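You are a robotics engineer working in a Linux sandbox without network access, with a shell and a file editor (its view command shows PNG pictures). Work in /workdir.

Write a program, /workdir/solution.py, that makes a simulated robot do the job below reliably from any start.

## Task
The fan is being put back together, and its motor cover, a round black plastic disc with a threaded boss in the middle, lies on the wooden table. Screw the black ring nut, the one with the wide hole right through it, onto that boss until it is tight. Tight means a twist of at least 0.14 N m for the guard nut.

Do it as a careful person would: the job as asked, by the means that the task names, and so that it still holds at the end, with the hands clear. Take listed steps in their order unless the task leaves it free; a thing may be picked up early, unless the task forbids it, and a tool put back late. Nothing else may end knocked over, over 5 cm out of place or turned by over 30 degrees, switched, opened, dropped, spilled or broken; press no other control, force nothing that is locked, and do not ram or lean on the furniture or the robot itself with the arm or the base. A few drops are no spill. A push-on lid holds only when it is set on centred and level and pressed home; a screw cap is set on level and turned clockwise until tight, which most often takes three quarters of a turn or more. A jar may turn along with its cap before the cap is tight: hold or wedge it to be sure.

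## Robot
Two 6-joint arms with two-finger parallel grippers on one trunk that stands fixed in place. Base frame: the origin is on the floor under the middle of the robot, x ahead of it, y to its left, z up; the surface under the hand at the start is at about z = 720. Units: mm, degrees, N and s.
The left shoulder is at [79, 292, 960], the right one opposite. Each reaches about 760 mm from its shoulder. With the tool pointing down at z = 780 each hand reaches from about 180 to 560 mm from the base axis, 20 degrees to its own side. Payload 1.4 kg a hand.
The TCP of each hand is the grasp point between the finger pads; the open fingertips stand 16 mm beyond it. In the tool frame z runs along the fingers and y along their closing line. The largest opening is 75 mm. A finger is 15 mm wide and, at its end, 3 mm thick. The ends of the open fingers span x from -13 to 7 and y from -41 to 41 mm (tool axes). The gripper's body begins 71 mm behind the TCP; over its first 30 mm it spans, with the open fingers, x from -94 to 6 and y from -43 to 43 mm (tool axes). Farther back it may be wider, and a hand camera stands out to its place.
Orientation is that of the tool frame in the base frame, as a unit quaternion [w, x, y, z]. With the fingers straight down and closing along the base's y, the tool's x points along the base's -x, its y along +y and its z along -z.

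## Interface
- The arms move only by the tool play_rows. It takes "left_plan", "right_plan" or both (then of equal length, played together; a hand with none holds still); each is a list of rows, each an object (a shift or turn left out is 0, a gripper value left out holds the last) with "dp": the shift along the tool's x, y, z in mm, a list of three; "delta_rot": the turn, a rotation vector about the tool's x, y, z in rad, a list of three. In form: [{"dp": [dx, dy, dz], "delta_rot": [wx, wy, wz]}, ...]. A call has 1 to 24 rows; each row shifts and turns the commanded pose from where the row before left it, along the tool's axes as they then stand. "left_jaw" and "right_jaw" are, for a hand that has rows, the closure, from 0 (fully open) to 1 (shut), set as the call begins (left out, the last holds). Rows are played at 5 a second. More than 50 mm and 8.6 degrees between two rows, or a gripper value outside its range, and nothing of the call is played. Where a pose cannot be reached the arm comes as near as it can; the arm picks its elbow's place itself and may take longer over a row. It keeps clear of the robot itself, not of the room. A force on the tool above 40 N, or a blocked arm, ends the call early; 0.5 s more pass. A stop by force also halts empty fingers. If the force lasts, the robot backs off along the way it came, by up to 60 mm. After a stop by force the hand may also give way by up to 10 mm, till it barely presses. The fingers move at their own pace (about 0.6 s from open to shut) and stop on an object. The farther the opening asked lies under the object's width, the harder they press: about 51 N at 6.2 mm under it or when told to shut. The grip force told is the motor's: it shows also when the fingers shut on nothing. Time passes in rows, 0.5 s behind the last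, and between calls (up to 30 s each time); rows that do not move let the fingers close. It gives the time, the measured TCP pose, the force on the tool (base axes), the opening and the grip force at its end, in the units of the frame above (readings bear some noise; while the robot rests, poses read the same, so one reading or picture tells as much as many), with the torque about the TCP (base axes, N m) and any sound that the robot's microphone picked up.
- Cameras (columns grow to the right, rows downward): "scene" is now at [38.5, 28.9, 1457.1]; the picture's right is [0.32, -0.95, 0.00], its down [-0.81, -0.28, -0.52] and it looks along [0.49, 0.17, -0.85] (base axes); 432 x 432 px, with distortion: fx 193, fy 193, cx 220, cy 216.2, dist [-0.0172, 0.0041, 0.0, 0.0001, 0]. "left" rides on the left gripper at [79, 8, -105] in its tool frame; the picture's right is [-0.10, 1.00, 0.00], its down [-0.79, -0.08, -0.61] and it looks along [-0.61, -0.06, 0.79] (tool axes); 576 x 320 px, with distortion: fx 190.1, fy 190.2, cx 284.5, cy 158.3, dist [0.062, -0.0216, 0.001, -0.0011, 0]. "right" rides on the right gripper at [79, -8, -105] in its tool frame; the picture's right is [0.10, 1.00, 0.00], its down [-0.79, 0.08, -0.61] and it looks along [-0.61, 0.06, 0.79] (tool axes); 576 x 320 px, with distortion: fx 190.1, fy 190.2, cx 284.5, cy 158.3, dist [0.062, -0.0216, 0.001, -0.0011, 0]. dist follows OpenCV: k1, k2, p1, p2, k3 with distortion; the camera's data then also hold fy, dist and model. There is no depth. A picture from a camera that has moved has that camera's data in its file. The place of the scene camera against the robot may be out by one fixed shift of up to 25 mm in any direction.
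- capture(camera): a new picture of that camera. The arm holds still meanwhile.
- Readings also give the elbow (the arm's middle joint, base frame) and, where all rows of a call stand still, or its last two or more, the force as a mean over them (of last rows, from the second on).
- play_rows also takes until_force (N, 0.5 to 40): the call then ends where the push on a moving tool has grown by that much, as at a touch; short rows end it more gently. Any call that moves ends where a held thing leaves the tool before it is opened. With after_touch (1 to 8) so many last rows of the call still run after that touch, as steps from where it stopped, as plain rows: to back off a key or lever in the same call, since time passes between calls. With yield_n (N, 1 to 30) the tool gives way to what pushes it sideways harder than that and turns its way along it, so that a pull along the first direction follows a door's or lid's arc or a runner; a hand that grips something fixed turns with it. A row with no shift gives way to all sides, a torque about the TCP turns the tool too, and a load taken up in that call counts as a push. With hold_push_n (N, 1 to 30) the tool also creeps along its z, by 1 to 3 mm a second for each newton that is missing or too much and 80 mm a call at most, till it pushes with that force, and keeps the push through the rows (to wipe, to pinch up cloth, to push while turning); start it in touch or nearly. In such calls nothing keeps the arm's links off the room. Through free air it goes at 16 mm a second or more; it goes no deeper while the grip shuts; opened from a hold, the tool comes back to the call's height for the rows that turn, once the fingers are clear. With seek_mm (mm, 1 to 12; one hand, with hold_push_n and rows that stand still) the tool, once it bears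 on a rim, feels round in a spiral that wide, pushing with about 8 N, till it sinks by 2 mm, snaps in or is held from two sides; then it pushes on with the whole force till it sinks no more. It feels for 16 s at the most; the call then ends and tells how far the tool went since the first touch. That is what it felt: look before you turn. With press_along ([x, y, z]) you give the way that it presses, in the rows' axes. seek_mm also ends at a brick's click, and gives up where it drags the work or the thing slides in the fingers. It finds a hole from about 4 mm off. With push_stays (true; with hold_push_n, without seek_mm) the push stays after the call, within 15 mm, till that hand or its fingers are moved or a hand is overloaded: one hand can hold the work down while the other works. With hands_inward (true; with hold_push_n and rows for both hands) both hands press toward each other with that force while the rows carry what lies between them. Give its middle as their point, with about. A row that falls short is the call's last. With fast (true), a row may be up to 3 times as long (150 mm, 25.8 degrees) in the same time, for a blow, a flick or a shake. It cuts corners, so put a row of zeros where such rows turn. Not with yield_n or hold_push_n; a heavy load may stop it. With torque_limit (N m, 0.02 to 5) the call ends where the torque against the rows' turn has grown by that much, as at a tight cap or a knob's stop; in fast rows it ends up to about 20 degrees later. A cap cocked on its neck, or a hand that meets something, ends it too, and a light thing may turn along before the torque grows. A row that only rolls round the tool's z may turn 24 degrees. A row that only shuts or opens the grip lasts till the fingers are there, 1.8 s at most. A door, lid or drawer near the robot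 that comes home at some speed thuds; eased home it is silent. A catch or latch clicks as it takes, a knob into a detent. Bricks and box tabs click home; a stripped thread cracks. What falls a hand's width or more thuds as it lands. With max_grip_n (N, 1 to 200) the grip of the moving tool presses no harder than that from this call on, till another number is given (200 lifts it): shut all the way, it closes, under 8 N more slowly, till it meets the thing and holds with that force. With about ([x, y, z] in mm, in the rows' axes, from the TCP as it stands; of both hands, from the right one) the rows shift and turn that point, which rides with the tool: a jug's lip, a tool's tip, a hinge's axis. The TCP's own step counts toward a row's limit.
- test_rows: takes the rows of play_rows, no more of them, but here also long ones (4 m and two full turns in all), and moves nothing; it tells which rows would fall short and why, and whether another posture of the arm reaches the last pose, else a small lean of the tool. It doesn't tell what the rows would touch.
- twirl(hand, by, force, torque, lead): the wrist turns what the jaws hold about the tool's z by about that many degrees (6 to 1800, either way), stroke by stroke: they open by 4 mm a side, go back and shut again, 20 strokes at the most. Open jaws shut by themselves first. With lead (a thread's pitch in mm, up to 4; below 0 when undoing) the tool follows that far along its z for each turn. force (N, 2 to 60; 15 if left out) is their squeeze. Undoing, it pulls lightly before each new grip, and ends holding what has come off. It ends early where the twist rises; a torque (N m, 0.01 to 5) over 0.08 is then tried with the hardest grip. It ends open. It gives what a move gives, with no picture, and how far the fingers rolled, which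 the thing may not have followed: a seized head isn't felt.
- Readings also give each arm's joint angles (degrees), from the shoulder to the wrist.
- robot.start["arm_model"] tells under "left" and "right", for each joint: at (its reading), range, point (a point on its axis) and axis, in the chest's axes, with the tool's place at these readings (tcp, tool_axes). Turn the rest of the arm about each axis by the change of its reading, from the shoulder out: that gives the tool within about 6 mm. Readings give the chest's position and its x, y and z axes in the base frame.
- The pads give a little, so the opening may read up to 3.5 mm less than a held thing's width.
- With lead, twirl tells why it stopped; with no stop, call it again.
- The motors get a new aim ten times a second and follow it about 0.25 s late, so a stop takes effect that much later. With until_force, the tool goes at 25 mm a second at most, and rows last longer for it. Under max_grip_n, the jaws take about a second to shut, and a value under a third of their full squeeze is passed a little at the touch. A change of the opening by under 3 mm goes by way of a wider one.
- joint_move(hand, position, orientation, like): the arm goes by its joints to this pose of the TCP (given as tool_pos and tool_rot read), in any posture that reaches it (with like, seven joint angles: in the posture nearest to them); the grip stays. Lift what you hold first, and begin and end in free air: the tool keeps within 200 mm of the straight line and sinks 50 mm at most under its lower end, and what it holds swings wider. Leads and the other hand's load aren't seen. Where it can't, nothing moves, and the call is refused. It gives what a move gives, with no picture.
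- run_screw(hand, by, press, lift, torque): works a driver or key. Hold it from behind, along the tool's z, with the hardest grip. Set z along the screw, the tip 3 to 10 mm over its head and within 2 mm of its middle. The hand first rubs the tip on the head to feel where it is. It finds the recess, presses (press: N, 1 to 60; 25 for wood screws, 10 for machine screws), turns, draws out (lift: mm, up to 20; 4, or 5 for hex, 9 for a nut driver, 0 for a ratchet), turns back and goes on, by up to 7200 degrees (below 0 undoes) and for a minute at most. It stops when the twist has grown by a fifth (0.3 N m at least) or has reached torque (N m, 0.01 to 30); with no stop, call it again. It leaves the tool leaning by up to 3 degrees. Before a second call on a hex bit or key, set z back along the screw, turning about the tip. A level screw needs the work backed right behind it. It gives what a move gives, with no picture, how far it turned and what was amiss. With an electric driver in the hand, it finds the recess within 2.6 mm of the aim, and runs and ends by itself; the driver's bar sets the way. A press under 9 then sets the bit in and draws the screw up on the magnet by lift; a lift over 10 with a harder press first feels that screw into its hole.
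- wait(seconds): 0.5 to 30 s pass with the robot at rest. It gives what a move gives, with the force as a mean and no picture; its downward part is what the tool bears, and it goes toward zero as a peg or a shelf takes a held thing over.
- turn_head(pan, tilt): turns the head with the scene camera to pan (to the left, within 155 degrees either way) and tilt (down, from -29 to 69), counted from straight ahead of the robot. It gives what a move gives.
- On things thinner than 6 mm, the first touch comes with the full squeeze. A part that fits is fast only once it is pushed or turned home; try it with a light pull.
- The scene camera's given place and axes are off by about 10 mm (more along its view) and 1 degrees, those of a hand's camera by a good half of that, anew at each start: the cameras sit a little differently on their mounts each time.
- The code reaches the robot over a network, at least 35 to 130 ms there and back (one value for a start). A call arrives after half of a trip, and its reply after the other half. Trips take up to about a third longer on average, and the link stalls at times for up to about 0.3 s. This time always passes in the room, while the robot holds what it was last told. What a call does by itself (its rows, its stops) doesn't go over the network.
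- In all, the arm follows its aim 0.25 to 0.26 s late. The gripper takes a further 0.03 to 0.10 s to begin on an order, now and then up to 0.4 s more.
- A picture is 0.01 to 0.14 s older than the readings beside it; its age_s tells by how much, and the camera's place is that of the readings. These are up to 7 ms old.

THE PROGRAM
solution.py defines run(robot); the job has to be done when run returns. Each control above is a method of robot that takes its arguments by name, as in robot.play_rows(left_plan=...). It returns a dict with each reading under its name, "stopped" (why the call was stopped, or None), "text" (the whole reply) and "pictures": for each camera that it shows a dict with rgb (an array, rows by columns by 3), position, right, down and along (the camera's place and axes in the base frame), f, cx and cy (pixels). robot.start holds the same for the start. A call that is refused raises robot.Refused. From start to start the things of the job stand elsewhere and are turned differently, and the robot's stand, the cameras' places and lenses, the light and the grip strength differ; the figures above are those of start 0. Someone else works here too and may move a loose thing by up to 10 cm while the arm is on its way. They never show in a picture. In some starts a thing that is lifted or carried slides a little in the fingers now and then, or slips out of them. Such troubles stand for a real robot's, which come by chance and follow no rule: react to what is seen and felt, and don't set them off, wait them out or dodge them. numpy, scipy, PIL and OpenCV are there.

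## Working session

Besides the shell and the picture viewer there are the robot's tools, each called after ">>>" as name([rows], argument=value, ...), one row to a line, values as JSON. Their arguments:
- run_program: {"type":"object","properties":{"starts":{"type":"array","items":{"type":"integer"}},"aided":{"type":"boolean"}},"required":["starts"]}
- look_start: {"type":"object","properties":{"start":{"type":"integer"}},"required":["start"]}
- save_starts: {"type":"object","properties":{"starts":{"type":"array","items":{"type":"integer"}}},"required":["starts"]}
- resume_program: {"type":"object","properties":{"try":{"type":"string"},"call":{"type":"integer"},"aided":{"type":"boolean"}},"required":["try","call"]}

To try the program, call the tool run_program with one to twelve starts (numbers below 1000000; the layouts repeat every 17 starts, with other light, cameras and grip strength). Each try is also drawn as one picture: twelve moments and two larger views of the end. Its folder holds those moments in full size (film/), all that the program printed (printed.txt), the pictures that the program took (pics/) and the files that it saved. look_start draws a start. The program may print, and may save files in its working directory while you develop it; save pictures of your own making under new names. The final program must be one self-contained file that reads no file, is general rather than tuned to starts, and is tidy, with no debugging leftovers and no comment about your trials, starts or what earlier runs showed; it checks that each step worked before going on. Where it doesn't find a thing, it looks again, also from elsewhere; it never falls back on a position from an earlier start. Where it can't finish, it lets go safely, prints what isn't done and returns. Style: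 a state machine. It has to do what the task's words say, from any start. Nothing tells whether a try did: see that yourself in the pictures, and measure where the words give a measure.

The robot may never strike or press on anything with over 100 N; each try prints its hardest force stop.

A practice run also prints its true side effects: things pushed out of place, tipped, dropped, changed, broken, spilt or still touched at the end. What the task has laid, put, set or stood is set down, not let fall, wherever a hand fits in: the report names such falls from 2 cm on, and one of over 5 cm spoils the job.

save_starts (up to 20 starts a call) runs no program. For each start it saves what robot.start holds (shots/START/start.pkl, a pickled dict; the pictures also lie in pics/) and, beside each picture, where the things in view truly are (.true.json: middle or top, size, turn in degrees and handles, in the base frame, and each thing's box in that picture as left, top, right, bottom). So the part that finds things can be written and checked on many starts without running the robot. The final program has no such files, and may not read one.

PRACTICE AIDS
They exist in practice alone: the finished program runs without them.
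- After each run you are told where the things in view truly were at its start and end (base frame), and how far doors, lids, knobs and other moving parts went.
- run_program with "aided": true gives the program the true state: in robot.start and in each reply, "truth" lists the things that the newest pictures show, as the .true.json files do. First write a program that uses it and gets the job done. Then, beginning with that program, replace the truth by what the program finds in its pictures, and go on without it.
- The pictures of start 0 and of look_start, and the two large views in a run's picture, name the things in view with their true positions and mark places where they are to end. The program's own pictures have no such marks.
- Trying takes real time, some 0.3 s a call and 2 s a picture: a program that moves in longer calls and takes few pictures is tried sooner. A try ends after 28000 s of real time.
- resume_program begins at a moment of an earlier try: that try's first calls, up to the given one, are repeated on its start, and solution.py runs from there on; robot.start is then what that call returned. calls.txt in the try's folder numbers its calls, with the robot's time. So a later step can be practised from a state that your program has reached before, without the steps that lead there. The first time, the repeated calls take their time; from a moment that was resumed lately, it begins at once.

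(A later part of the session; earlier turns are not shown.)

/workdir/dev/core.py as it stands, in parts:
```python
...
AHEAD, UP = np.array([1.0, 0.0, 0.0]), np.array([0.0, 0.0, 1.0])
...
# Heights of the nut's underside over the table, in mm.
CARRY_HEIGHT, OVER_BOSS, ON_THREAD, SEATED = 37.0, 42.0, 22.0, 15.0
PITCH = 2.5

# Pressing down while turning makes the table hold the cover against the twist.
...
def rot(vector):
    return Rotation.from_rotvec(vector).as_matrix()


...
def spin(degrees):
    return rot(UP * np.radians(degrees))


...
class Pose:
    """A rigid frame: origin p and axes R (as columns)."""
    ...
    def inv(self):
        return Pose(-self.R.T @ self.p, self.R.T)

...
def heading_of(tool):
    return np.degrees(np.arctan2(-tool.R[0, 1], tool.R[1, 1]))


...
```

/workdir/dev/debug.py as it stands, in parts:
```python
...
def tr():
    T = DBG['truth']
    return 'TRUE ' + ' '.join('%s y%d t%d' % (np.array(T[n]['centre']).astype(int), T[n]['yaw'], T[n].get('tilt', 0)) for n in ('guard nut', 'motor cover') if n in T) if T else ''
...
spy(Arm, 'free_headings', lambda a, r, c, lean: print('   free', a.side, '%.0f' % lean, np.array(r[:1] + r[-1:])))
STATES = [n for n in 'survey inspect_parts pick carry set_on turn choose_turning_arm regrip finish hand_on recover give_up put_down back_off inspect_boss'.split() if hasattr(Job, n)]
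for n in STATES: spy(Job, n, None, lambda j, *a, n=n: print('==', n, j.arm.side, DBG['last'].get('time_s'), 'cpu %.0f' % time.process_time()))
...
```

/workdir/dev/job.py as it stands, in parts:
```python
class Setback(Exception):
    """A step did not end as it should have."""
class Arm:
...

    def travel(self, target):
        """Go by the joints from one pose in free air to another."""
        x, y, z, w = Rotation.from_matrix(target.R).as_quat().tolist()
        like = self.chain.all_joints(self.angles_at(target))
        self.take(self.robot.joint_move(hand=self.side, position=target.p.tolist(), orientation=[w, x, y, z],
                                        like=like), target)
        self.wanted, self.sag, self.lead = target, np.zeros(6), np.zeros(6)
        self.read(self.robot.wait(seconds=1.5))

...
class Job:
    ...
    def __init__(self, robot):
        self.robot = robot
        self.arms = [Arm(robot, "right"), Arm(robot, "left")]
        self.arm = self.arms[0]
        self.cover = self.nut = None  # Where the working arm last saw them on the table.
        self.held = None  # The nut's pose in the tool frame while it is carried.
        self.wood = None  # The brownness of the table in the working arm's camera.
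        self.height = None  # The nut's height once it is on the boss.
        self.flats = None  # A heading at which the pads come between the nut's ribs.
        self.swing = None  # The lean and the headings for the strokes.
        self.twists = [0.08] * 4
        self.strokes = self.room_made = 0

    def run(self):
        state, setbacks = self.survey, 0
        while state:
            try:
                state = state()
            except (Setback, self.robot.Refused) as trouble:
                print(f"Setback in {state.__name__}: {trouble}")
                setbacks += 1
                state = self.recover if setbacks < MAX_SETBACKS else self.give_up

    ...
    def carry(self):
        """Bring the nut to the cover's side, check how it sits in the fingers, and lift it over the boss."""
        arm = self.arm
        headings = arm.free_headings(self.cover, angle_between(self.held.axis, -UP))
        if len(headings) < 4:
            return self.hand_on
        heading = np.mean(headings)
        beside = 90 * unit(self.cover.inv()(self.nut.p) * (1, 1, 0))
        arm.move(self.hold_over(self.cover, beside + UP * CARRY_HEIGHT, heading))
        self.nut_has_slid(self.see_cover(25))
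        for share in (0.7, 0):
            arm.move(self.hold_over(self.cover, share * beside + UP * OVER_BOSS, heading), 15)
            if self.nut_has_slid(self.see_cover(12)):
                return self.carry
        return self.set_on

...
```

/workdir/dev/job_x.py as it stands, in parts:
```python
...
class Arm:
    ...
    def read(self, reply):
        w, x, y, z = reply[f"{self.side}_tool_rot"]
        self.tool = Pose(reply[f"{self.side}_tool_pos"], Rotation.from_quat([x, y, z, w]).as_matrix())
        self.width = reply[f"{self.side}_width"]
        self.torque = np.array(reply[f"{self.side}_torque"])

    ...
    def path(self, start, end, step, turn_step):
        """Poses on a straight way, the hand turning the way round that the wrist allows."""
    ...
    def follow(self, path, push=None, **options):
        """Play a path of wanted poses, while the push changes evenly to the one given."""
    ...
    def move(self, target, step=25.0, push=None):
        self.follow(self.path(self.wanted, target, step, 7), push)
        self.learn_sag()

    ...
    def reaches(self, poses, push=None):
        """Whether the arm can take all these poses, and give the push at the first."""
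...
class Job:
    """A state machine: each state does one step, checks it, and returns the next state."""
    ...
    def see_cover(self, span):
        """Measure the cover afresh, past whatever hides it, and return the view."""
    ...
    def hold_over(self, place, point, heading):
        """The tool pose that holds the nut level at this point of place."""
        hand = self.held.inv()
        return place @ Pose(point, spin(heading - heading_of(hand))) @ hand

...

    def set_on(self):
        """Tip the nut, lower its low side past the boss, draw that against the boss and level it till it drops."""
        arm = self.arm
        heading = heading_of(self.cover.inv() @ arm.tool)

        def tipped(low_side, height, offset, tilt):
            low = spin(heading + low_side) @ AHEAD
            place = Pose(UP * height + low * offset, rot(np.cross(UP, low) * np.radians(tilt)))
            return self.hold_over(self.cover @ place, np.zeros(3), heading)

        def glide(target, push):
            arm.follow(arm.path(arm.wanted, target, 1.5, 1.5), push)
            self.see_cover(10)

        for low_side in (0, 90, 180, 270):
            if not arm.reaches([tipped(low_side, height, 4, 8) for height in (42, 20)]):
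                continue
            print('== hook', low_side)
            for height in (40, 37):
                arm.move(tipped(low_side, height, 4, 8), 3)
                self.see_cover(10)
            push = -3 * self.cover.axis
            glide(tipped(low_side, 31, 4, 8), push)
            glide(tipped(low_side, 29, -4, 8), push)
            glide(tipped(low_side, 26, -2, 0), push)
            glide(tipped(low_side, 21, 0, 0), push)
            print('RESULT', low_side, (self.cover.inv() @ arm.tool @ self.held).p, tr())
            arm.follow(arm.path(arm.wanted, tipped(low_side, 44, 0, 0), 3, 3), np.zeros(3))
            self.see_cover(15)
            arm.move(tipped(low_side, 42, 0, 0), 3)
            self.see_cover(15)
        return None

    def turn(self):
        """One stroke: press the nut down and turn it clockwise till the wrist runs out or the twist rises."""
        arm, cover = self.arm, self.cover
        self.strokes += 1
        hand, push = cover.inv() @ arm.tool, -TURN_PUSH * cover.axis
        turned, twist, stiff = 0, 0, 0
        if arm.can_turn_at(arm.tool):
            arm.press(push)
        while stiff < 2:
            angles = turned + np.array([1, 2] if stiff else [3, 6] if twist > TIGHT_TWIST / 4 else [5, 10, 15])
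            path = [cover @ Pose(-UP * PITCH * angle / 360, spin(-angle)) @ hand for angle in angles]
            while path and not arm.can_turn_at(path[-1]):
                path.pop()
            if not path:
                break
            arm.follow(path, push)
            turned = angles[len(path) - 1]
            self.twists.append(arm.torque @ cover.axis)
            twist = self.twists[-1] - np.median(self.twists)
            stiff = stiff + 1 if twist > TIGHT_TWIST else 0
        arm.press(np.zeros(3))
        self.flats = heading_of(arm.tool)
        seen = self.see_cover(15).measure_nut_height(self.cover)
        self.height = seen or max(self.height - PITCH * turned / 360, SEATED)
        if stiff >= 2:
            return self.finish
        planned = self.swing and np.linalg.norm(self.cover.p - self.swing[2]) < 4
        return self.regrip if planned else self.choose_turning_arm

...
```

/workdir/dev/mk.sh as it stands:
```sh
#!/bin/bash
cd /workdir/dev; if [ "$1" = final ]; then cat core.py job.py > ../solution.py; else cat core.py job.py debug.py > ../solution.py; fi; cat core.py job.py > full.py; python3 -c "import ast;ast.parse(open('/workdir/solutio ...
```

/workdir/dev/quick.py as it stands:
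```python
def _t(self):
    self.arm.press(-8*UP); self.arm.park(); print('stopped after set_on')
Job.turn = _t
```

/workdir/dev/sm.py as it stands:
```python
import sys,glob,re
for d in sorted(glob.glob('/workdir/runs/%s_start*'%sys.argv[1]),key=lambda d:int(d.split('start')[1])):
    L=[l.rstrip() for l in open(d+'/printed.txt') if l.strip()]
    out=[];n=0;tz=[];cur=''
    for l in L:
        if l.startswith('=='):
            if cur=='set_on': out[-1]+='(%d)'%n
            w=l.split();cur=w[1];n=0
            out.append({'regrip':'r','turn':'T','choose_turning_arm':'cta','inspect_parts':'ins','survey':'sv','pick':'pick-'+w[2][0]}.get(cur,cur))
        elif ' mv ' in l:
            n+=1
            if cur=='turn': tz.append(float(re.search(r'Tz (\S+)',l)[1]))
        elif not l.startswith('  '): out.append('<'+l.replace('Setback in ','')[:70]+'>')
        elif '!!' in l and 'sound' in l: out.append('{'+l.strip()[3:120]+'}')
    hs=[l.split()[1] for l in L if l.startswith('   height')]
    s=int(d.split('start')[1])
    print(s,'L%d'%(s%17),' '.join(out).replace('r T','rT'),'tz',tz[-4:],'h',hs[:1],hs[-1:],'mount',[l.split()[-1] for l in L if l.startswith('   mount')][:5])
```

>>> run_program(starts=[3,10,12], aided=true)

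```text
start 3: the program ran to its end; ended at 90 s after 150 calls; force stops 0; side effects: guard nut is still touched; picture: runs/016_start3/film.png
truly, at the start (base frame, mm): motor cover middle [339.0, 87.0, 736.0], turned 156.0 degrees; guard nut middle [566.0, -71.0, 728.0], turned -45.0 degrees; grease brush middle [343.0, 272.0, 724.0], turned -45.0 degrees; spinner nut middle [481.0, 226.0, 733.0], turned -45.0 degrees; small oil cup middle [297.0, 368.0, 734.0], turned -45.0 degrees; steel parts dish middle [537.0, 141.0, 733.0], turned -45.0 degrees; right table drawer middle [643.0, -202.0, 611.0], slid to 0.0 (shut 0.0, open 300.0); rim ring clip middle [360.0, 479.0, 727.0], turned to 80.0 degrees (shut 0.0, open 80.0)
truly, at the end (base frame, mm): motor cover middle [338.0, 87.0, 736.0], turned 156.0 degrees; guard nut middle [341.0, 86.0, 773.0], turned -9.0 degrees; grease brush middle [343.0, 272.0, 724.0], turned -45.0 degrees; spinner nut middle [481.0, 226.0, 733.0], turned -45.0 degrees; steel parts dish middle [537.0, 141.0, 733.0], turned -45.0 degrees; small oil cup middle [297.0, 368.0, 734.0], turned -45.0 degrees; rim ring clip middle [360.0, 479.0, 727.0], turned to 80.0 degrees (shut 0.0, open 80.0)
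truly, parts that move: right table drawer slides from 0 (shut) to 300 (open) mm: 0 at the start, 0 to 0 on the way, 0 at the end; rim ring clip turns from 0 (shut) to 80 (open) degrees: 80 at the start, 80 to 80 on the way, 80 at the end

start 10: the program ran to its end; ended at 90 s after 154 calls; force stops 0; side effects: guard nut is still touched; picture: runs/016_start10/film.png
truly, at the start (base frame, mm): motor cover middle [298.0, 102.0, 736.0], turned -17.0 degrees; grease brush middle [343.0, 272.0, 724.0], turned -45.0 degrees; guard nut middle [566.0, -71.0, 728.0], turned -45.0 degrees; spinner nut middle [481.0, 226.0, 733.0], turned -45.0 degrees; small oil cup middle [297.0, 368.0, 734.0], turned -45.0 degrees; steel parts dish middle [537.0, 141.0, 733.0], turned -45.0 degrees; left table drawer middle [322.0, 120.0, 611.0], slid to 0.0 (shut 0.0, open 300.0); rim ring clip middle [360.0, 479.0, 727.0], turned to 80.0 degrees (shut 0.0, open 80.0); right table drawer middle [643.0, -202.0, 611.0], slid to 0.0 (shut 0.0, open 300.0)
truly, at the end (base frame, mm): motor cover middle [298.0, 101.0, 736.0], turned -17.0 degrees; guard nut middle [300.0, 102.0, 769.0], turned 48.0 degrees; grease brush middle [343.0, 272.0, 724.0], turned -45.0 degrees; spinner nut middle [481.0, 226.0, 733.0], turned -45.0 degrees; small oil cup middle [297.0, 368.0, 734.0], turned -45.0 degrees; steel parts dish middle [537.0, 141.0, 733.0], turned -45.0 degrees; rim ring clip middle [360.0, 479.0, 727.0], turned to 80.0 degrees (shut 0.0, open 80.0)
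truly, parts that move: left table drawer slides from 0 (shut) to 300 (open) mm: 0 at the start, 0 to 0 on the way, 0 at the end; rim ring clip turns from 0 (shut) to 80 (open) degrees: 80 at the start, 80 to 80 on the way, 80 at the end; right table drawer slides from 0 (shut) to 300 (open) mm: 0 at the start, 0 to 0 on the way, 0 at the end

start 12: the program ran to its end; ended at 96 s after 148 calls; force stops 0; side effects: guard nut is still touched; picture: runs/016_start12/film.png
truly, at the start (base frame, mm): motor cover middle [301.0, 103.0, 736.0], turned 96.0 degrees; guard nut middle [566.0, -71.0, 728.0], turned -45.0 degrees; grease brush middle [343.0, 272.0, 724.0], turned -45.0 degrees; spinner nut middle [481.0, 226.0, 733.0], turned -45.0 degrees; small oil cup middle [297.0, 368.0, 734.0], turned -45.0 degrees; steel parts dish middle [537.0, 141.0, 733.0], turned -45.0 degrees; rim ring clip middle [360.0, 479.0, 727.0], turned to 80.0 degrees (shut 0.0, open 80.0)
truly, at the end (base frame, mm): motor cover middle [300.0, 103.0, 736.0], turned 96.0 degrees; guard nut middle [304.0, 104.0, 773.0], turned 41.0 degrees; grease brush middle [343.0, 272.0, 724.0], turned -45.0 degrees; spinner nut middle [481.0, 226.0, 733.0], turned -45.0 degrees; small oil cup middle [297.0, 368.0, 734.0], turned -45.0 degrees; steel parts dish middle [537.0, 141.0, 733.0], turned -45.0 degrees; rim ring clip middle [360.0, 479.0, 727.0], turned to 80.0 degrees (shut 0.0, open 80.0)
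truly, parts that move: rim ring clip turns from 0 (shut) to 80 (open) degrees: 80 at the start, 80 to 80 on the way, 80 at the end
```

```bash
cd /workdir; cat > dev/hk.sh <<'E'
#!/bin/bash
for r in /workdir/runs/$1_start*; do echo; echo "-- $r"; grep -v '^ *$' $r/printed.txt | awk '/== set_on/{f=1} f&&(/ cover /||/^==/||/Setback/){print}' | sed 's/.*NUT \(\[[^]]*\]\) \(\[[^]]*\]\).*/\1/; s/\[ */[/; s/  */ /g; s/^==/@==/' | tr '\n' ' ' | tr '@' '\n'; done
E
chmod +x dev/hk.sh; dev/hk.sh 016; grep -v '^ *$' runs/016_start10/printed.txt | awk '/== hook 0/{f=1} f' | cut -c1-190 | head -20
```

```text
-- /workdir/runs/016_start10

== set_on right 34.6 cpu 2 
== hook 0 [-1.9 3. 41. ] [-0.9 5. 37.2] [-1.3 2.4 30.1] [-0.5 2. 30.1] [-0.3 1.9 31.9] [-0.2 2.1 31.8] [-1.3 -0.6 41. ] [-1.1 -0.2 40.3] 
== hook 90 [-2.3 -3.6 39.1] [-3. -1.6 37.1] [-4.4 -3.6 31.6] [-4. -2.6 31.7] [-3.5 -1.5 32.1] [-3.2 -1.3 32. ] [-0.7 -1.9 39.9] [0. 0.3 40.4] 
== hook 180 [0.2 -4. 41.6] [1.4 -2.4 39.9] [1.5 -5. 30.8] [2.2 -3.5 30.1] [2.2 -2.8 31.8] [2.3 -2.4 31.8] [1.8 -3.3 40.5] [2.5 -2.1 40.2] 
== hook 270 [-0.4 2.1 41.3] [2.6 -0.3 35.1] [3.5 -0.2 31.1] [3.3 0.9 30.5] [3.2 1.2 31.8] [3.2 1.3 31.7] [1.6 -0.7 40.6] [2.6 0.8 40.8] 
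-- /workdir/runs/016_start12

== set_on right 38.0 cpu 2 
== hook 0 [-0.1 3.2 40.8] [-0.2 4.2 37.9] [-0.6 3.6 31.3] [-0.2 3.7 31.3] [-0.1 3.6 32.6] [-0. 3.7 32.6] [-0.8 -1.5 39.5] [-0.5 0.8 39.5] 
== hook 90 [-3.7 -1.6 39.9] [-3.2 0. 38.4] [-5.1 -3.3 31.5] [-4.7 -1.8 31.3] [-4.1 -1.5 32.7] [-4. -1. 32.6] [-3.8 -1.2 40.4] [-3.1 -0.2 40.5] 
== hook 180 [2.4 -6.8 40. ] [3.6 -2.8 40.4] [1.2 -5.5 30.9] [1.1 -4.7 30.9] [1. -3.1 32.2] [1. -2.8 32.2] [-1.5 -3.4 40.3] [-0.2 -0.7 40.9] 
== hook 270 [0. -0. 38.3] [2.9 0.6 33.2] [3.6 -0.5 30.3] [3.1 -0.4 30.4] [2.8 -0.3 32.3] [2.8 -0.1 32.2] [2.7 -0.4 44.7] [3.7 1.3 44.7] 
-- /workdir/runs/016_start3

== set_on right 33.8 cpu 2 
== hook 0 [2.6 5. 38.4] [3. 4.4 37.6] [0.4 0.8 28.3] [0.4 0.7 28.9] [0.5 0.8 31.5] [0.6 1.1 31.5] [-0.7 0.4 40. ] [-1.3 0.7 40.1] 
== hook 90 [-3.8 3.8 41.1] [-4.3 1.4 36.1] [-4.3 1.6 32.1] [-3.2 2.6 30.2] [-2.7 2.9 31.9] [-2.5 3. 31.8] [-2.4 1.7 40.2] [-2.3 1.9 40.9] 
== hook 180 [-3.8 -4.4 43.4] [-2.7 -3. 39. ] [-4.8 -5.8 30.5] [-3.6 -4.5 30.7] [-2.7 -3.5 32.6] [-2.3 -3. 32.2] [1.7 -1.8 39.6] [1.7 -1.2 39.6] 
== hook 270 [5.6 -5.5 38.6] [4.9 -4.2 38.1] [2.2 -5.8 32.7] [2.6 -4.1 31.5] [2.8 -2.4 31.9] [2.9 -2.2 31.9] [3.4 1. 45.9] [2.4 -0.4 45. ] == hook 0
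   #88 mv r 36.1 [294.7 112.  775.8] hd 109 e [-0.6 -0.7  2.6] [-0.1  0.   0.1] F [-3.4, -5.5, -0.1] Tz 0.04 w 58.8
   #89 cover [299.2 106.  725. ] [-1.5  0.5] h-0 s0.99 v0.71 NUT [-1.9  3.  41. ] [-2.5  7.5] h109 TRUE [296 106 769] y48 t8 [298 102 736] y-17 t0
   #90 mv r 37.5 [296.3 113.5 771.7] hd 109 e [0.3 1.4 0.2] [ 0.5 -0.   0. ] F [-1.6, -1.8, 1.7] Tz 0.04 w 58.8
   #91 cover [299.5 106.1 725. ] [-1.5  0.3] h-0 s0.98 v0.71 NUT [-0.9  5.  37.2] [-2.7  7.4] h109 TRUE [297 108 765] y48 t8 [298 102 736] y-17 t0
   #92 mv r 39.3 [296.3 110.3 764.2] hd 109 e [-0.1 -1.5 -1.2] [-0.5  0.3 -0.1] F [-0.9, -0.7, 3.9] Tz -0.04 w 58.8
   #93 cover [299.4 105.7 724.3] [-1.4  0.1] h0 s0.99 v0.71 NUT [-1.3  2.4 30.1] [-2.6  8.3] h109 TRUE [296 105 758] y48 t9 [298 102 736] y-17 t0
   #94 mv r 41.4 [298.1 109.3 764.2] hd 109 e [-1.   5.5  1.3] [1.  0.4 0.3] F [2.0, 5.2, 2.0] Tz -0.04 w 58.8
   #95 cover [300.2 105.1 724.4] [-1.5  0.4] h-0 s0.97 v0.70 NUT [-0.5  2.  30.1] [-2.2  6.5] h109 TRUE [297 104 758] y48 t7 [298 102 736] y-17 t0
   #96 mv r 43.4 [298.5 108.3 764.9] hd 109 e [-1.1  4.2  4.8] [0.7 0.2 0.2] F [0.7, 4.6, 3.0] Tz -0.03 w 58.8
   #97 cover [300.3 105.3 722.8] [-1.4  0.3] h-0 s1.00 v0.75 NUT [-0.3  1.9 31.9] [-0.1 -0.6] h109 TRUE [298 103 760] y49 t1 [298 102 736] y-17 t0
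   #98 mv r 45.3 [297.9 108.8 764.3] hd 109 e [-1.4  2.8 10.8] [ 0.4  0.4 -0.1] F [-3.6, -5.5, 8.5] Tz 0.01 w 58.8
   #99 cover [299.2 105.8 722.3] [-1.2  0.4] h-0 s1.00 v0.76 NUT [-0.2  2.1 31.8] [ 0.1 -0.4] h109 TRUE [298 104 760] y48 t1 [298 102 736] y-17 t0
RESULT 0 [-0.2  2.1 31.8] TRUE [298 104 760] y48 t1 [298 102 736] y-17 t0
   #100 mv r 47.8 [296.4 107.3 775. ] hd 109 e [-1.4  0.6 -0.9] [-0.1  0.4 -0. ] F [1.1, 0.9, -1.5] Tz -0.03 w 58.8
   #101 cover [299.1 106.5 723.9] [-1.4  0.2] h-0 s1.00 v0.71 NUT [-1.3 -0.6 41. ] [0.5 0.4] h109 TRUE [297 101 769] y48 t1 [298 102 736] y-17 t0
   #102 mv r 48.8 [296.7 107.6 774.3] hd 109 e [-0.9  0.4 -1.3] [-0.   0.4  0.1] F [3.1, 4.4, -1.0] Tz -0.01 w 58.8
   #103 cover [299.3 106.5 724. ] [-1.4  0.2] h-0 s1.00 v0.71 NUT [-1.1 -0.2 40.3] [0.3 0.1] h109 TRUE [297 101 769] y48 t1 [298 102 736] y-17 t0
== hook 90
   #105 mv r 50.4 [293.9 104.3 773.6] hd 109 e [ 1.1 -1.1  0.2] [-0.2 -0.1  0.1] F [2.5, 3.3, -1.7] Tz 0.04 w 58.8
```

```bash
cd /workdir/dev; python3 - <<'E'
s=open('job.py').read()
a=s.index('    def set_on(self):'); b=s.index('    def turn(self):')
s=s[:a]+'''    def set_on(self):
        """Tip the nut, lower its low side past the boss, draw that against the boss and level it till it drops."""
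        arm = self.arm
        heading = heading_of(self.cover.inv() @ arm.tool)

        def tipped(low_side, height, offset, tilt, turn):
            low = spin(heading + low_side) @ AHEAD
            place = Pose(UP * height + low * offset, rot(np.cross(UP, low) * np.radians(tilt)))
            return self.hold_over(self.cover @ place, np.zeros(3), heading + turn)

        def glide(target, push):
            arm.follow(arm.path(arm.wanted, target, 1.5, 3), push)
            self.see_cover(10)

        for low_side in (0, 90, 180, 270):
            if not arm.reaches([tipped(low_side, height, 4, 10, turn) for height in (42, 20) for turn in (-15, 15)]):
                continue
            print('== hook', low_side)
            for height in (40, 37):
                arm.move(tipped(low_side, height, 3, 10, -15), 3)
                self.see_cover(10)
            push = -2 * self.cover.axis
            glide(tipped(low_side, 32, 3, 10, -15), push / 2)
            glide(tipped(low_side, 29, -10, 10, 15), push)
            glide(tipped(low_side, 26, -10, 0, -15), push)
            glide(tipped(low_side, 21, 0, 0, 15), push)
            print('RESULT', low_side, (self.cover.inv() @ arm.tool @ self.held).p, tr())
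            arm.follow(arm.path(arm.wanted, tipped(low_side, 44, 0, 0, 15), 3, 3), np.zeros(3))
            self.see_cover(15)
            arm.move(tipped(low_side, 42, 0, 0, 0), 3)
            self.see_cover(15)
        return None

'''+s[b:]
open('job_x.py','w').write(s)
E
cat core.py job_x.py debug.py > ../solution.py; cat >> ../solution.py <<'E'
Job.recover = lambda s: None
E
```

```text
(no output)
```

>>> run_program(starts=[3,10,12], aided=true)

```text
start 3: the program ran to its end; ended at 46 s after 93 calls; force stops 0; side effects: guard nut is still touched; picture: runs/017_start3/film.png
truly, at the start (base frame, mm): motor cover middle [339.0, 87.0, 736.0], turned 156.0 degrees; guard nut middle [566.0, -71.0, 728.0], turned -45.0 degrees; grease brush middle [343.0, 272.0, 724.0], turned -45.0 degrees; spinner nut middle [481.0, 226.0, 733.0], turned -45.0 degrees; small oil cup middle [297.0, 368.0, 734.0], turned -45.0 degrees; steel parts dish middle [537.0, 141.0, 733.0], turned -45.0 degrees; right table drawer middle [643.0, -202.0, 611.0], slid to 0.0 (shut 0.0, open 300.0); rim ring clip middle [360.0, 479.0, 727.0], turned to 80.0 degrees (shut 0.0, open 80.0)
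truly, at the end (base frame, mm): motor cover middle [321.0, 64.0, 737.0], turned 161.0 degrees; guard nut middle [322.0, 64.0, 750.0], turned -24.0 degrees; grease brush middle [343.0, 272.0, 724.0], turned -45.0 degrees; spinner nut middle [481.0, 226.0, 733.0], turned -45.0 degrees; steel parts dish middle [537.0, 141.0, 733.0], turned -45.0 degrees; small oil cup middle [297.0, 368.0, 734.0], turned -45.0 degrees; rim ring clip middle [360.0, 479.0, 727.0], turned to 80.0 degrees (shut 0.0, open 80.0)
truly, parts that move: right table drawer slides from 0 (shut) to 300 (open) mm: 0 at the start, 0 to 0 on the way, 0 at the end; rim ring clip turns from 0 (shut) to 80 (open) degrees: 80 at the start, 80 to 80 on the way, 80 at the end

start 10: the program ran to its end; ended at 56 s after 107 calls; force stops 0; side effects: motor cover was pushed out of place; guard nut is still touched; picture: runs/017_start10/film.png
truly, at the start (base frame, mm): motor cover middle [298.0, 102.0, 736.0], turned -17.0 degrees; grease brush middle [343.0, 272.0, 724.0], turned -45.0 degrees; guard nut middle [566.0, -71.0, 728.0], turned -45.0 degrees; spinner nut middle [481.0, 226.0, 733.0], turned -45.0 degrees; small oil cup middle [297.0, 368.0, 734.0], turned -45.0 degrees; steel parts dish middle [537.0, 141.0, 733.0], turned -45.0 degrees; left table drawer middle [322.0, 120.0, 611.0], slid to 0.0 (shut 0.0, open 300.0); rim ring clip middle [360.0, 479.0, 727.0], turned to 80.0 degrees (shut 0.0, open 80.0); right table drawer middle [643.0, -202.0, 611.0], slid to 0.0 (shut 0.0, open 300.0)
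truly, at the end (base frame, mm): motor cover middle [298.0, 75.0, 786.0], turned -23.0 degrees; guard nut middle [295.0, 74.0, 800.0], turned 35.0 degrees; grease brush middle [343.0, 272.0, 724.0], turned -45.0 degrees; small oil cup middle [297.0, 368.0, 734.0], turned -45.0 degrees; spinner nut middle [481.0, 226.0, 733.0], turned -45.0 degrees; steel parts dish middle [537.0, 141.0, 733.0], turned -45.0 degrees; rim ring clip middle [360.0, 479.0, 727.0], turned to 80.0 degrees (shut 0.0, open 80.0)
truly, parts that move: left table drawer slides from 0 (shut) to 300 (open) mm: 0 at the start, 0 to 0 on the way, 0 at the end; rim ring clip turns from 0 (shut) to 80 (open) degrees: 80 at the start, 80 to 80 on the way, 80 at the end; right table drawer slides from 0 (shut) to 300 (open) mm: 0 at the start, 0 to 0 on the way, 0 at the end

start 12: the program ran to its end; ended at 60 s after 99 calls; force stops 0; side effects: motor cover was pushed out of place; guard nut is still touched; picture: runs/017_start12/film.png
truly, at the start (base frame, mm): motor cover middle [301.0, 103.0, 736.0], turned 96.0 degrees; guard nut middle [566.0, -71.0, 728.0], turned -45.0 degrees; grease brush middle [343.0, 272.0, 724.0], turned -45.0 degrees; spinner nut middle [481.0, 226.0, 733.0], turned -45.0 degrees; small oil cup middle [297.0, 368.0, 734.0], turned -45.0 degrees; steel parts dish middle [537.0, 141.0, 733.0], turned -45.0 degrees; rim ring clip middle [360.0, 479.0, 727.0], turned to 80.0 degrees (shut 0.0, open 80.0)
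truly, at the end (base frame, mm): motor cover middle [302.0, 78.0, 787.0], turned 96.0 degrees; guard nut middle [301.0, 78.0, 801.0], turned 27.0 degrees; grease brush middle [343.0, 272.0, 724.0], turned -45.0 degrees; small oil cup middle [297.0, 368.0, 734.0], turned -45.0 degrees; spinner nut middle [481.0, 226.0, 733.0], turned -45.0 degrees; steel parts dish middle [537.0, 141.0, 733.0], turned -45.0 degrees; rim ring clip middle [360.0, 479.0, 727.0], turned to 80.0 degrees (shut 0.0, open 80.0)
truly, parts that move: rim ring clip turns from 0 (shut) to 80 (open) degrees: 80 at the start, 80 to 80 on the way, 80 at the end
```

```bash
cd /workdir; dev/hk.sh 017
```

```text
-- /workdir/runs/017_start10

== set_on right 35.1 cpu 2 
== hook 0 [-1.1 1.7 39.9] [-0.4 3.4 36.9] [-1. 1.9 30.2] [0.4 -0.2 25.9] [0.2 -0.2 21.8] [0.3 -0.1 21.8] [0.8 -0.8 21.5] [0.4 -0.3 21.8] 
== hook 90 [-0.2 -5.3 33.2] Setback in set_on: the cover is not where it was expected 
-- /workdir/runs/017_start12

== set_on right 37.7 cpu 2 
== hook 0 [-1. 3.9 41. ] [-0.7 2. 37.5] [-0.9 1.4 29.7] [0.8 -1.1 25.2] [-0. -1.1 21.7] [0.5 -1. 21.7] [0.7 -1.3 21.6] [0.3 -1.1 21.8] 
== hook 90 [1.5 -9.7 37.8] Setback in set_on: the cover is not where it was expected 
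-- /workdir/runs/017_start3

== set_on right 33.8 cpu 2 
== hook 0 [2.8 3.8 37.6] [3.4 4.6 40.3] [0.8 0.9 27.4] [-0.2 1.1 24.8] [-1. -0.5 20.5] Setback in set_on: the cover is not where it was expected 
```

```bash
cd /workdir; for s in 3 10 12; do grep -v '^ *$' runs/017_start$s/printed.txt | awk '/== hook 0/{f=1} f' | cut -c1-190 | head -13; done
```

```text
== hook 0
   #84 mv r 35.5 [346.2  77.3 766.8] hd 37 e [0.8 0.8 2.1] [ 0.2 -0.1 -0.1] F [-2.9, -4.5, 0.2] Tz 0.02 w 58.9
   #85 cover [342.   70.5 718.5] [1.5 4. ] h0 s1.00 v0.72 NUT [ 2.8  3.8 37.6] [6.2 7.4] h36 TRUE [342  91 766] y-25 t11 [339  87 736] y156 t0
   #86 mv r 36.6 [347.2  77.8 769.5] hd 37 e [1.8 1.7 3.6] [ 0.3  0.1 -0.1] F [-1.2, -3.1, 1.3] Tz 0.02 w 58.9
   #87 cover [341.9  70.1 718.8] [1.5 4. ] h0 s1.00 v0.72 NUT [ 3.4  4.6 40.3] [6.3 7.4] h36 TRUE [342  92 769] y-25 t11 [339  87 736] y156 t0
   #88 mv r 38.3 [343.9  73.6 756.4] hd 38 e [-1.2 -1.6 -4.9] [-0.   0.1 -0. ] F [0.7, -1.2, 1.8] Tz 0.01 w 58.9
   #89 cover [341.7  70.3 718.2] [1.6 4.1] h0 s1.00 v0.71 NUT [ 0.8  0.9 27.4] [6.  7.8] h36 TRUE [339  87 756] y-25 t11 [338  86 736] y156 t0
   #90 mv r 41.8 [338.3  63.9 753.4] hd 66 e [ 0.3 -1.  -5.2] [-0.1 -0.3 -0.3] F [1.6, 2.9, -1.0] Tz -0.08 w 58.9
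   #91 cover [336.   61.1 717.7] [1.9 3.8] h0 s1.00 v0.70 NUT [-0.2  1.1 24.8] [5.5 8.1] h65 TRUE [332  79 754] y5 t10 [332  78 736] y173 t0
   #92 mv r 45.4 [326.6  50.  746.7] hd 37 e [-3.7 -4.  -8.4] [-0.5  0.5  0.2] F [1.1, 0.0, -1.0] Tz 0.06 w 58.9
   #93 cover [326.5  49.2 715.5] [4.1 6.2] h0 s0.55 v0.83 NUT [-1.  -0.5 20.5] [-1.7 -2. ] h36 TRUE [322  64 750] y-24 t1 [321  64 737] y161 t1
Setback in set_on: the cover is not where it was expected
== hook 0
   #89 mv r 36.8 [295.6 109.6 774.4] hd 94 e [-0.5 -1.   1.5] [-0.1  0.1 -0.1] F [-2.3, -6.1, 0.8] Tz 0.01 w 58.8
   #90 cover [298.5 106.9 725.1] [-1.5  0.2] h0 s0.99 v0.71 NUT [-1.1  1.7 39.9] [-3.2  9.6] h95 TRUE [297 105 768] y34 t10 [298 102 736] y-17 t0
   #91 mv r 37.8 [296.1 111.1 771.7] hd 94 e [0.2 0.7 0.4] [ 0.1  0.  -0.1] F [0.4, -1.0, 0.5] Tz 0.02 w 58.8
   #92 cover [298.2 106.8 725.3] [-1.5  0.1] h0 s0.99 v0.70 NUT [-0.4  3.4 36.9] [-3.3  9.4] h95 TRUE [297 106 765] y34 t10 [298 102 736] y-17 t0
   #93 mv r 39.5 [295.2 109.8 764.7] hd 94 e [-0.4 -0.5 -1.7] [ 0.2  0.1 -0.1] F [-0.2, -3.8, 1.5] Tz -0.02 w 58.8
   #94 cover [297.7 107.1 725. ] [-1.5  0.1] h0 s0.98 v0.70 NUT [-1.   1.9 30.2] [-3.3  9.3] h95 TRUE [297 105 758] y33 t10 [298 102 736] y-16 t0
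   #95 mv r 42.7 [299.4  98.8 759.9] hd 124 e [-0.5  0.3 -3.3] [ 0.1  0.3 -0.3] F [-2.2, -4.1, 1.1] Tz -0.04 w 58.8
   #96 cover [299.9  97.9 724.5] [-1.4  0.5] h-0 s1.00 v0.69 NUT [ 0.4 -0.2 25.9] [-3.2  9.1] h125 TRUE [298  95 754] y63 t10 [298  94 736] y-10 t0
   #97 mv r 46.5 [302.3  86.2 754.7] hd 94 e [-0.1 -1.5 -5. ] [-0.5  0.1  0.3] F [3.0, 3.6, -0.4] Tz 0.05 w 58.8
   #98 cover [302.5  86.3 723.5] [-1.2  0.1] h0 s1.00 v0.77 NUT [ 0.2 -0.2 21.8] [-0.2  0.9] h95 TRUE [301  82 750] y35 t0 [301  82 736] y-18 t0
   #99 mv r 49.5 [302.8  81.9 753.7] hd 124 e [ 0.3 -3.6  0. ] [-0.7 -0.2 -0.6] F [-3.2, -3.5, 3.2] Tz -0.09 w 58.8
   #100 cover [302.6  82.1 722.4] [-1.1  0.4] h-0 s1.00 v0.76 NUT [ 0.3 -0.1 21.8] [-0.4  0.6] h124 TRUE [301  78 750] y63 t0 [301  78 736] y6 t0
== hook 0
   #81 mv r 39.6 [302.6 103.2 770.9] hd 89 e [0.2 0.5 2.1] [0.2 0.3 0.2] F [-1.7, -4.1, 0.4] Tz 0.03 w 58.7
   #82 cover [302.3  96.6 720.6] [1.3 1.1] h0 s1.00 v0.66 NUT [-1.   3.9 41. ] [-2.   9.2] h89 TRUE [299 109 769] y26 t9 [301 103 736] y96 t0
   #83 mv r 40.7 [302.1 101.7 767.6] hd 88 e [-0.3 -0.5  1. ] [-0.3 -0.1 -0.1] F [-3.1, -3.6, 0.3] Tz 0.02 w 58.7
   #84 cover [302.1  96.5 720.7] [1.3 1. ] h0 s1.00 v0.71 NUT [-0.7  2.  37.5] [-2.3 10.1] h89 TRUE [300 107 765] y26 t10 [301 103 736] y96 t0
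   #85 mv r 42.5 [301.6 100.9 759.2] hd 88 e [-0.5 -1.1 -2.4] [ 0.1 -0.2 -0.2] F [-1.3, -3.0, 2.5] Tz 0.0 w 58.7
   #86 cover [302.1  96.4 720.4] [1.4 1.2] h0 s1.00 v0.71 NUT [-0.9  1.4 29.7] [-2.5  9.5] h89 TRUE [299 106 758] y26 t10 [300 103 736] y96 t0
   #87 mv r 45.8 [306.4  91.5 755.6] hd 118 e [ 1.4  2.1 -3. ] [ 0.6 -0.2 -0.2] F [0.0, 0.3, 2.3] Tz -0.05 w 58.7
   #88 cover [305.1  89.9 721.2] [1.6 1. ] h0 s1.00 v0.73 NUT [ 0.8 -1.1 25.2] [-2.6  9.4] h118 TRUE [302  97 753] y56 t10 [302  96 736] y105 t0
   #89 mv r 49.5 [307.9  79.6 751. ] hd 88 e [-0.7 -1.5 -5.5] [-0.1  0.1  0.2] F [0.3, -0.2, -0.4] Tz 0.11 w 58.7
   #90 cover [306.8  79.8 719.7] [1.8 0.4] h-0 s1.00 v0.82 NUT [-0.  -1.1 21.7] [-0.   0.8] h89 TRUE [304  85 751] y27 t1 [304  86 737] y99 t1
   #91 mv r 52.7 [309.5  76.4 750.7] hd 117 e [ 1.6 -3.9  0.8] [-0.8 -0.5 -0.9] F [-3.2, -2.9, 4.6] Tz -0.12 w 58.7
   #92 cover [308.1  75.8 719.4] [1.7 0.7] h-0 s1.00 v0.82 NUT [ 0.5 -1.  21.7] [-0.3  0.6] h118 TRUE [306  81 750] y56 t0 [306  81 736] y125 t0
```

```bash
cd /workdir/dev; python3 - <<'E'
s=open('job.py').read()
a=s.index('    def set_on(self):'); b=s.index('    def turn(self):')
s=s[:a]+'''    def nut_on_cover(self):
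        """The held nut's place in the cover's frame."""
        return (self.cover.inv() @ self.arm.tool @ self.held).p

    def hook_on(self):
        """Tip the nut, lower its low side past the boss, and draw it home with a turning rub."""
        arm = self.arm
        heading = heading_of(self.cover.inv() @ arm.tool)

        def tipped(side, height, offset, turn):
            low = spin(heading + side) @ AHEAD
            place = Pose(UP * height + low * offset, rot(np.cross(UP, low) * np.radians(HOOK_TILT)))
            return self.hold_over(self.cover @ place, np.zeros(3), heading + turn)

        sides = [side for side in (0, 90, 180, 270)
                 if arm.reaches([tipped(side, height, 0, turn) for height, turn in product((40, 24), (-10, 10))])]
        if not sides:
            raise Setback("the hand has no room to tip the nut")
        side = sides[self.setbacks % len(sides)]
        for height in (40, 37):
            arm.move(tipped(side, height, 3, -10), 3)
            self.see_cover(12)
        arm.glide(tipped(side, 31, 3, -10), -self.cover.axis)
        for draw, turn in ((4, 10), (7, -10), (10, 10), (13, -10), (0, 0)):
            self.see_cover(20)
            if self.nut_on_cover()[2] < HOOKED:
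                return self.set_level
            arm.glide(tipped(side, 29, -draw, turn), -2 * self.cover.axis)
        raise Setback("the nut does not go over the boss")

    def set_level(self):
        """Level the nut and lower it on to the start of the thread."""
        arm = self.arm
        heading = heading_of(self.cover.inv() @ arm.tool)
        for turn, push in ((0, 5), (-8, 8), (0, 10)):
            arm.glide(self.hold_over(self.cover, UP * ON_THREAD, heading + turn), -push * self.cover.axis)
            self.see_cover(20)
            if self.nut_on_cover()[2] < ON_THREAD + 2.5:
                self.held, self.height = None, ON_THREAD
                return self.turn
        raise Setback("the nut does not sink to the thread")

'''+s[b:]
s=s.replace('return self.set_on','return self.hook_on')
s=s.replace('''    def travel(self, target):''','''    def glide(self, target, push):
        """Move slowly in touch with something, where a miss tells nothing about the sag."""
        self.follow(self.path(self.wanted, target, 1.5, 3), push)

    def travel(self, target):''')
s=s.replace('''        self.strokes = self.room_made = 0

    def run(self):
        state, setbacks = self.survey, 0''','''        self.strokes = self.room_made = self.setbacks = 0

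    def run(self):
        state = self.survey''').replace('''                setbacks += 1
                state = self.recover if setbacks <''','''                self.setbacks += 1
                state = self.recover if self.setbacks <''')
open('job.py','w').write(s)
c=open('core.py').read()
c=c.replace('''CARRY_HEIGHT, OVER_BOSS, ON_THREAD, SEATED = 37.0, 42.0, 22.0, 15.0
PITCH = 2.5
''','''CARRY_HEIGHT, OVER_BOSS, HOOKED, ON_THREAD, SEATED = 37.0, 42.0, 27.5, 22.0, 15.0
PITCH = 2.5
HOOK_TILT = 8.0  # degrees
''')
open('core.py','w').write(c)
d=open('debug.py').read()
d=d.replace('carry set_on turn','carry hook_on set_level turn make_room')
open('debug.py','w').write(d)
E
sed -i 's/== set_on/== hook_on/' hk.sh; sed -i "s/cur=='set_on'/cur in ('hook_on','set_level')/" sm.py; ./mk.sh; cat quick.py >> ../solution.py; cat >> ../solution.py <<'E'
Job.recover = lambda s: None
E
```

```text
(no output)
```

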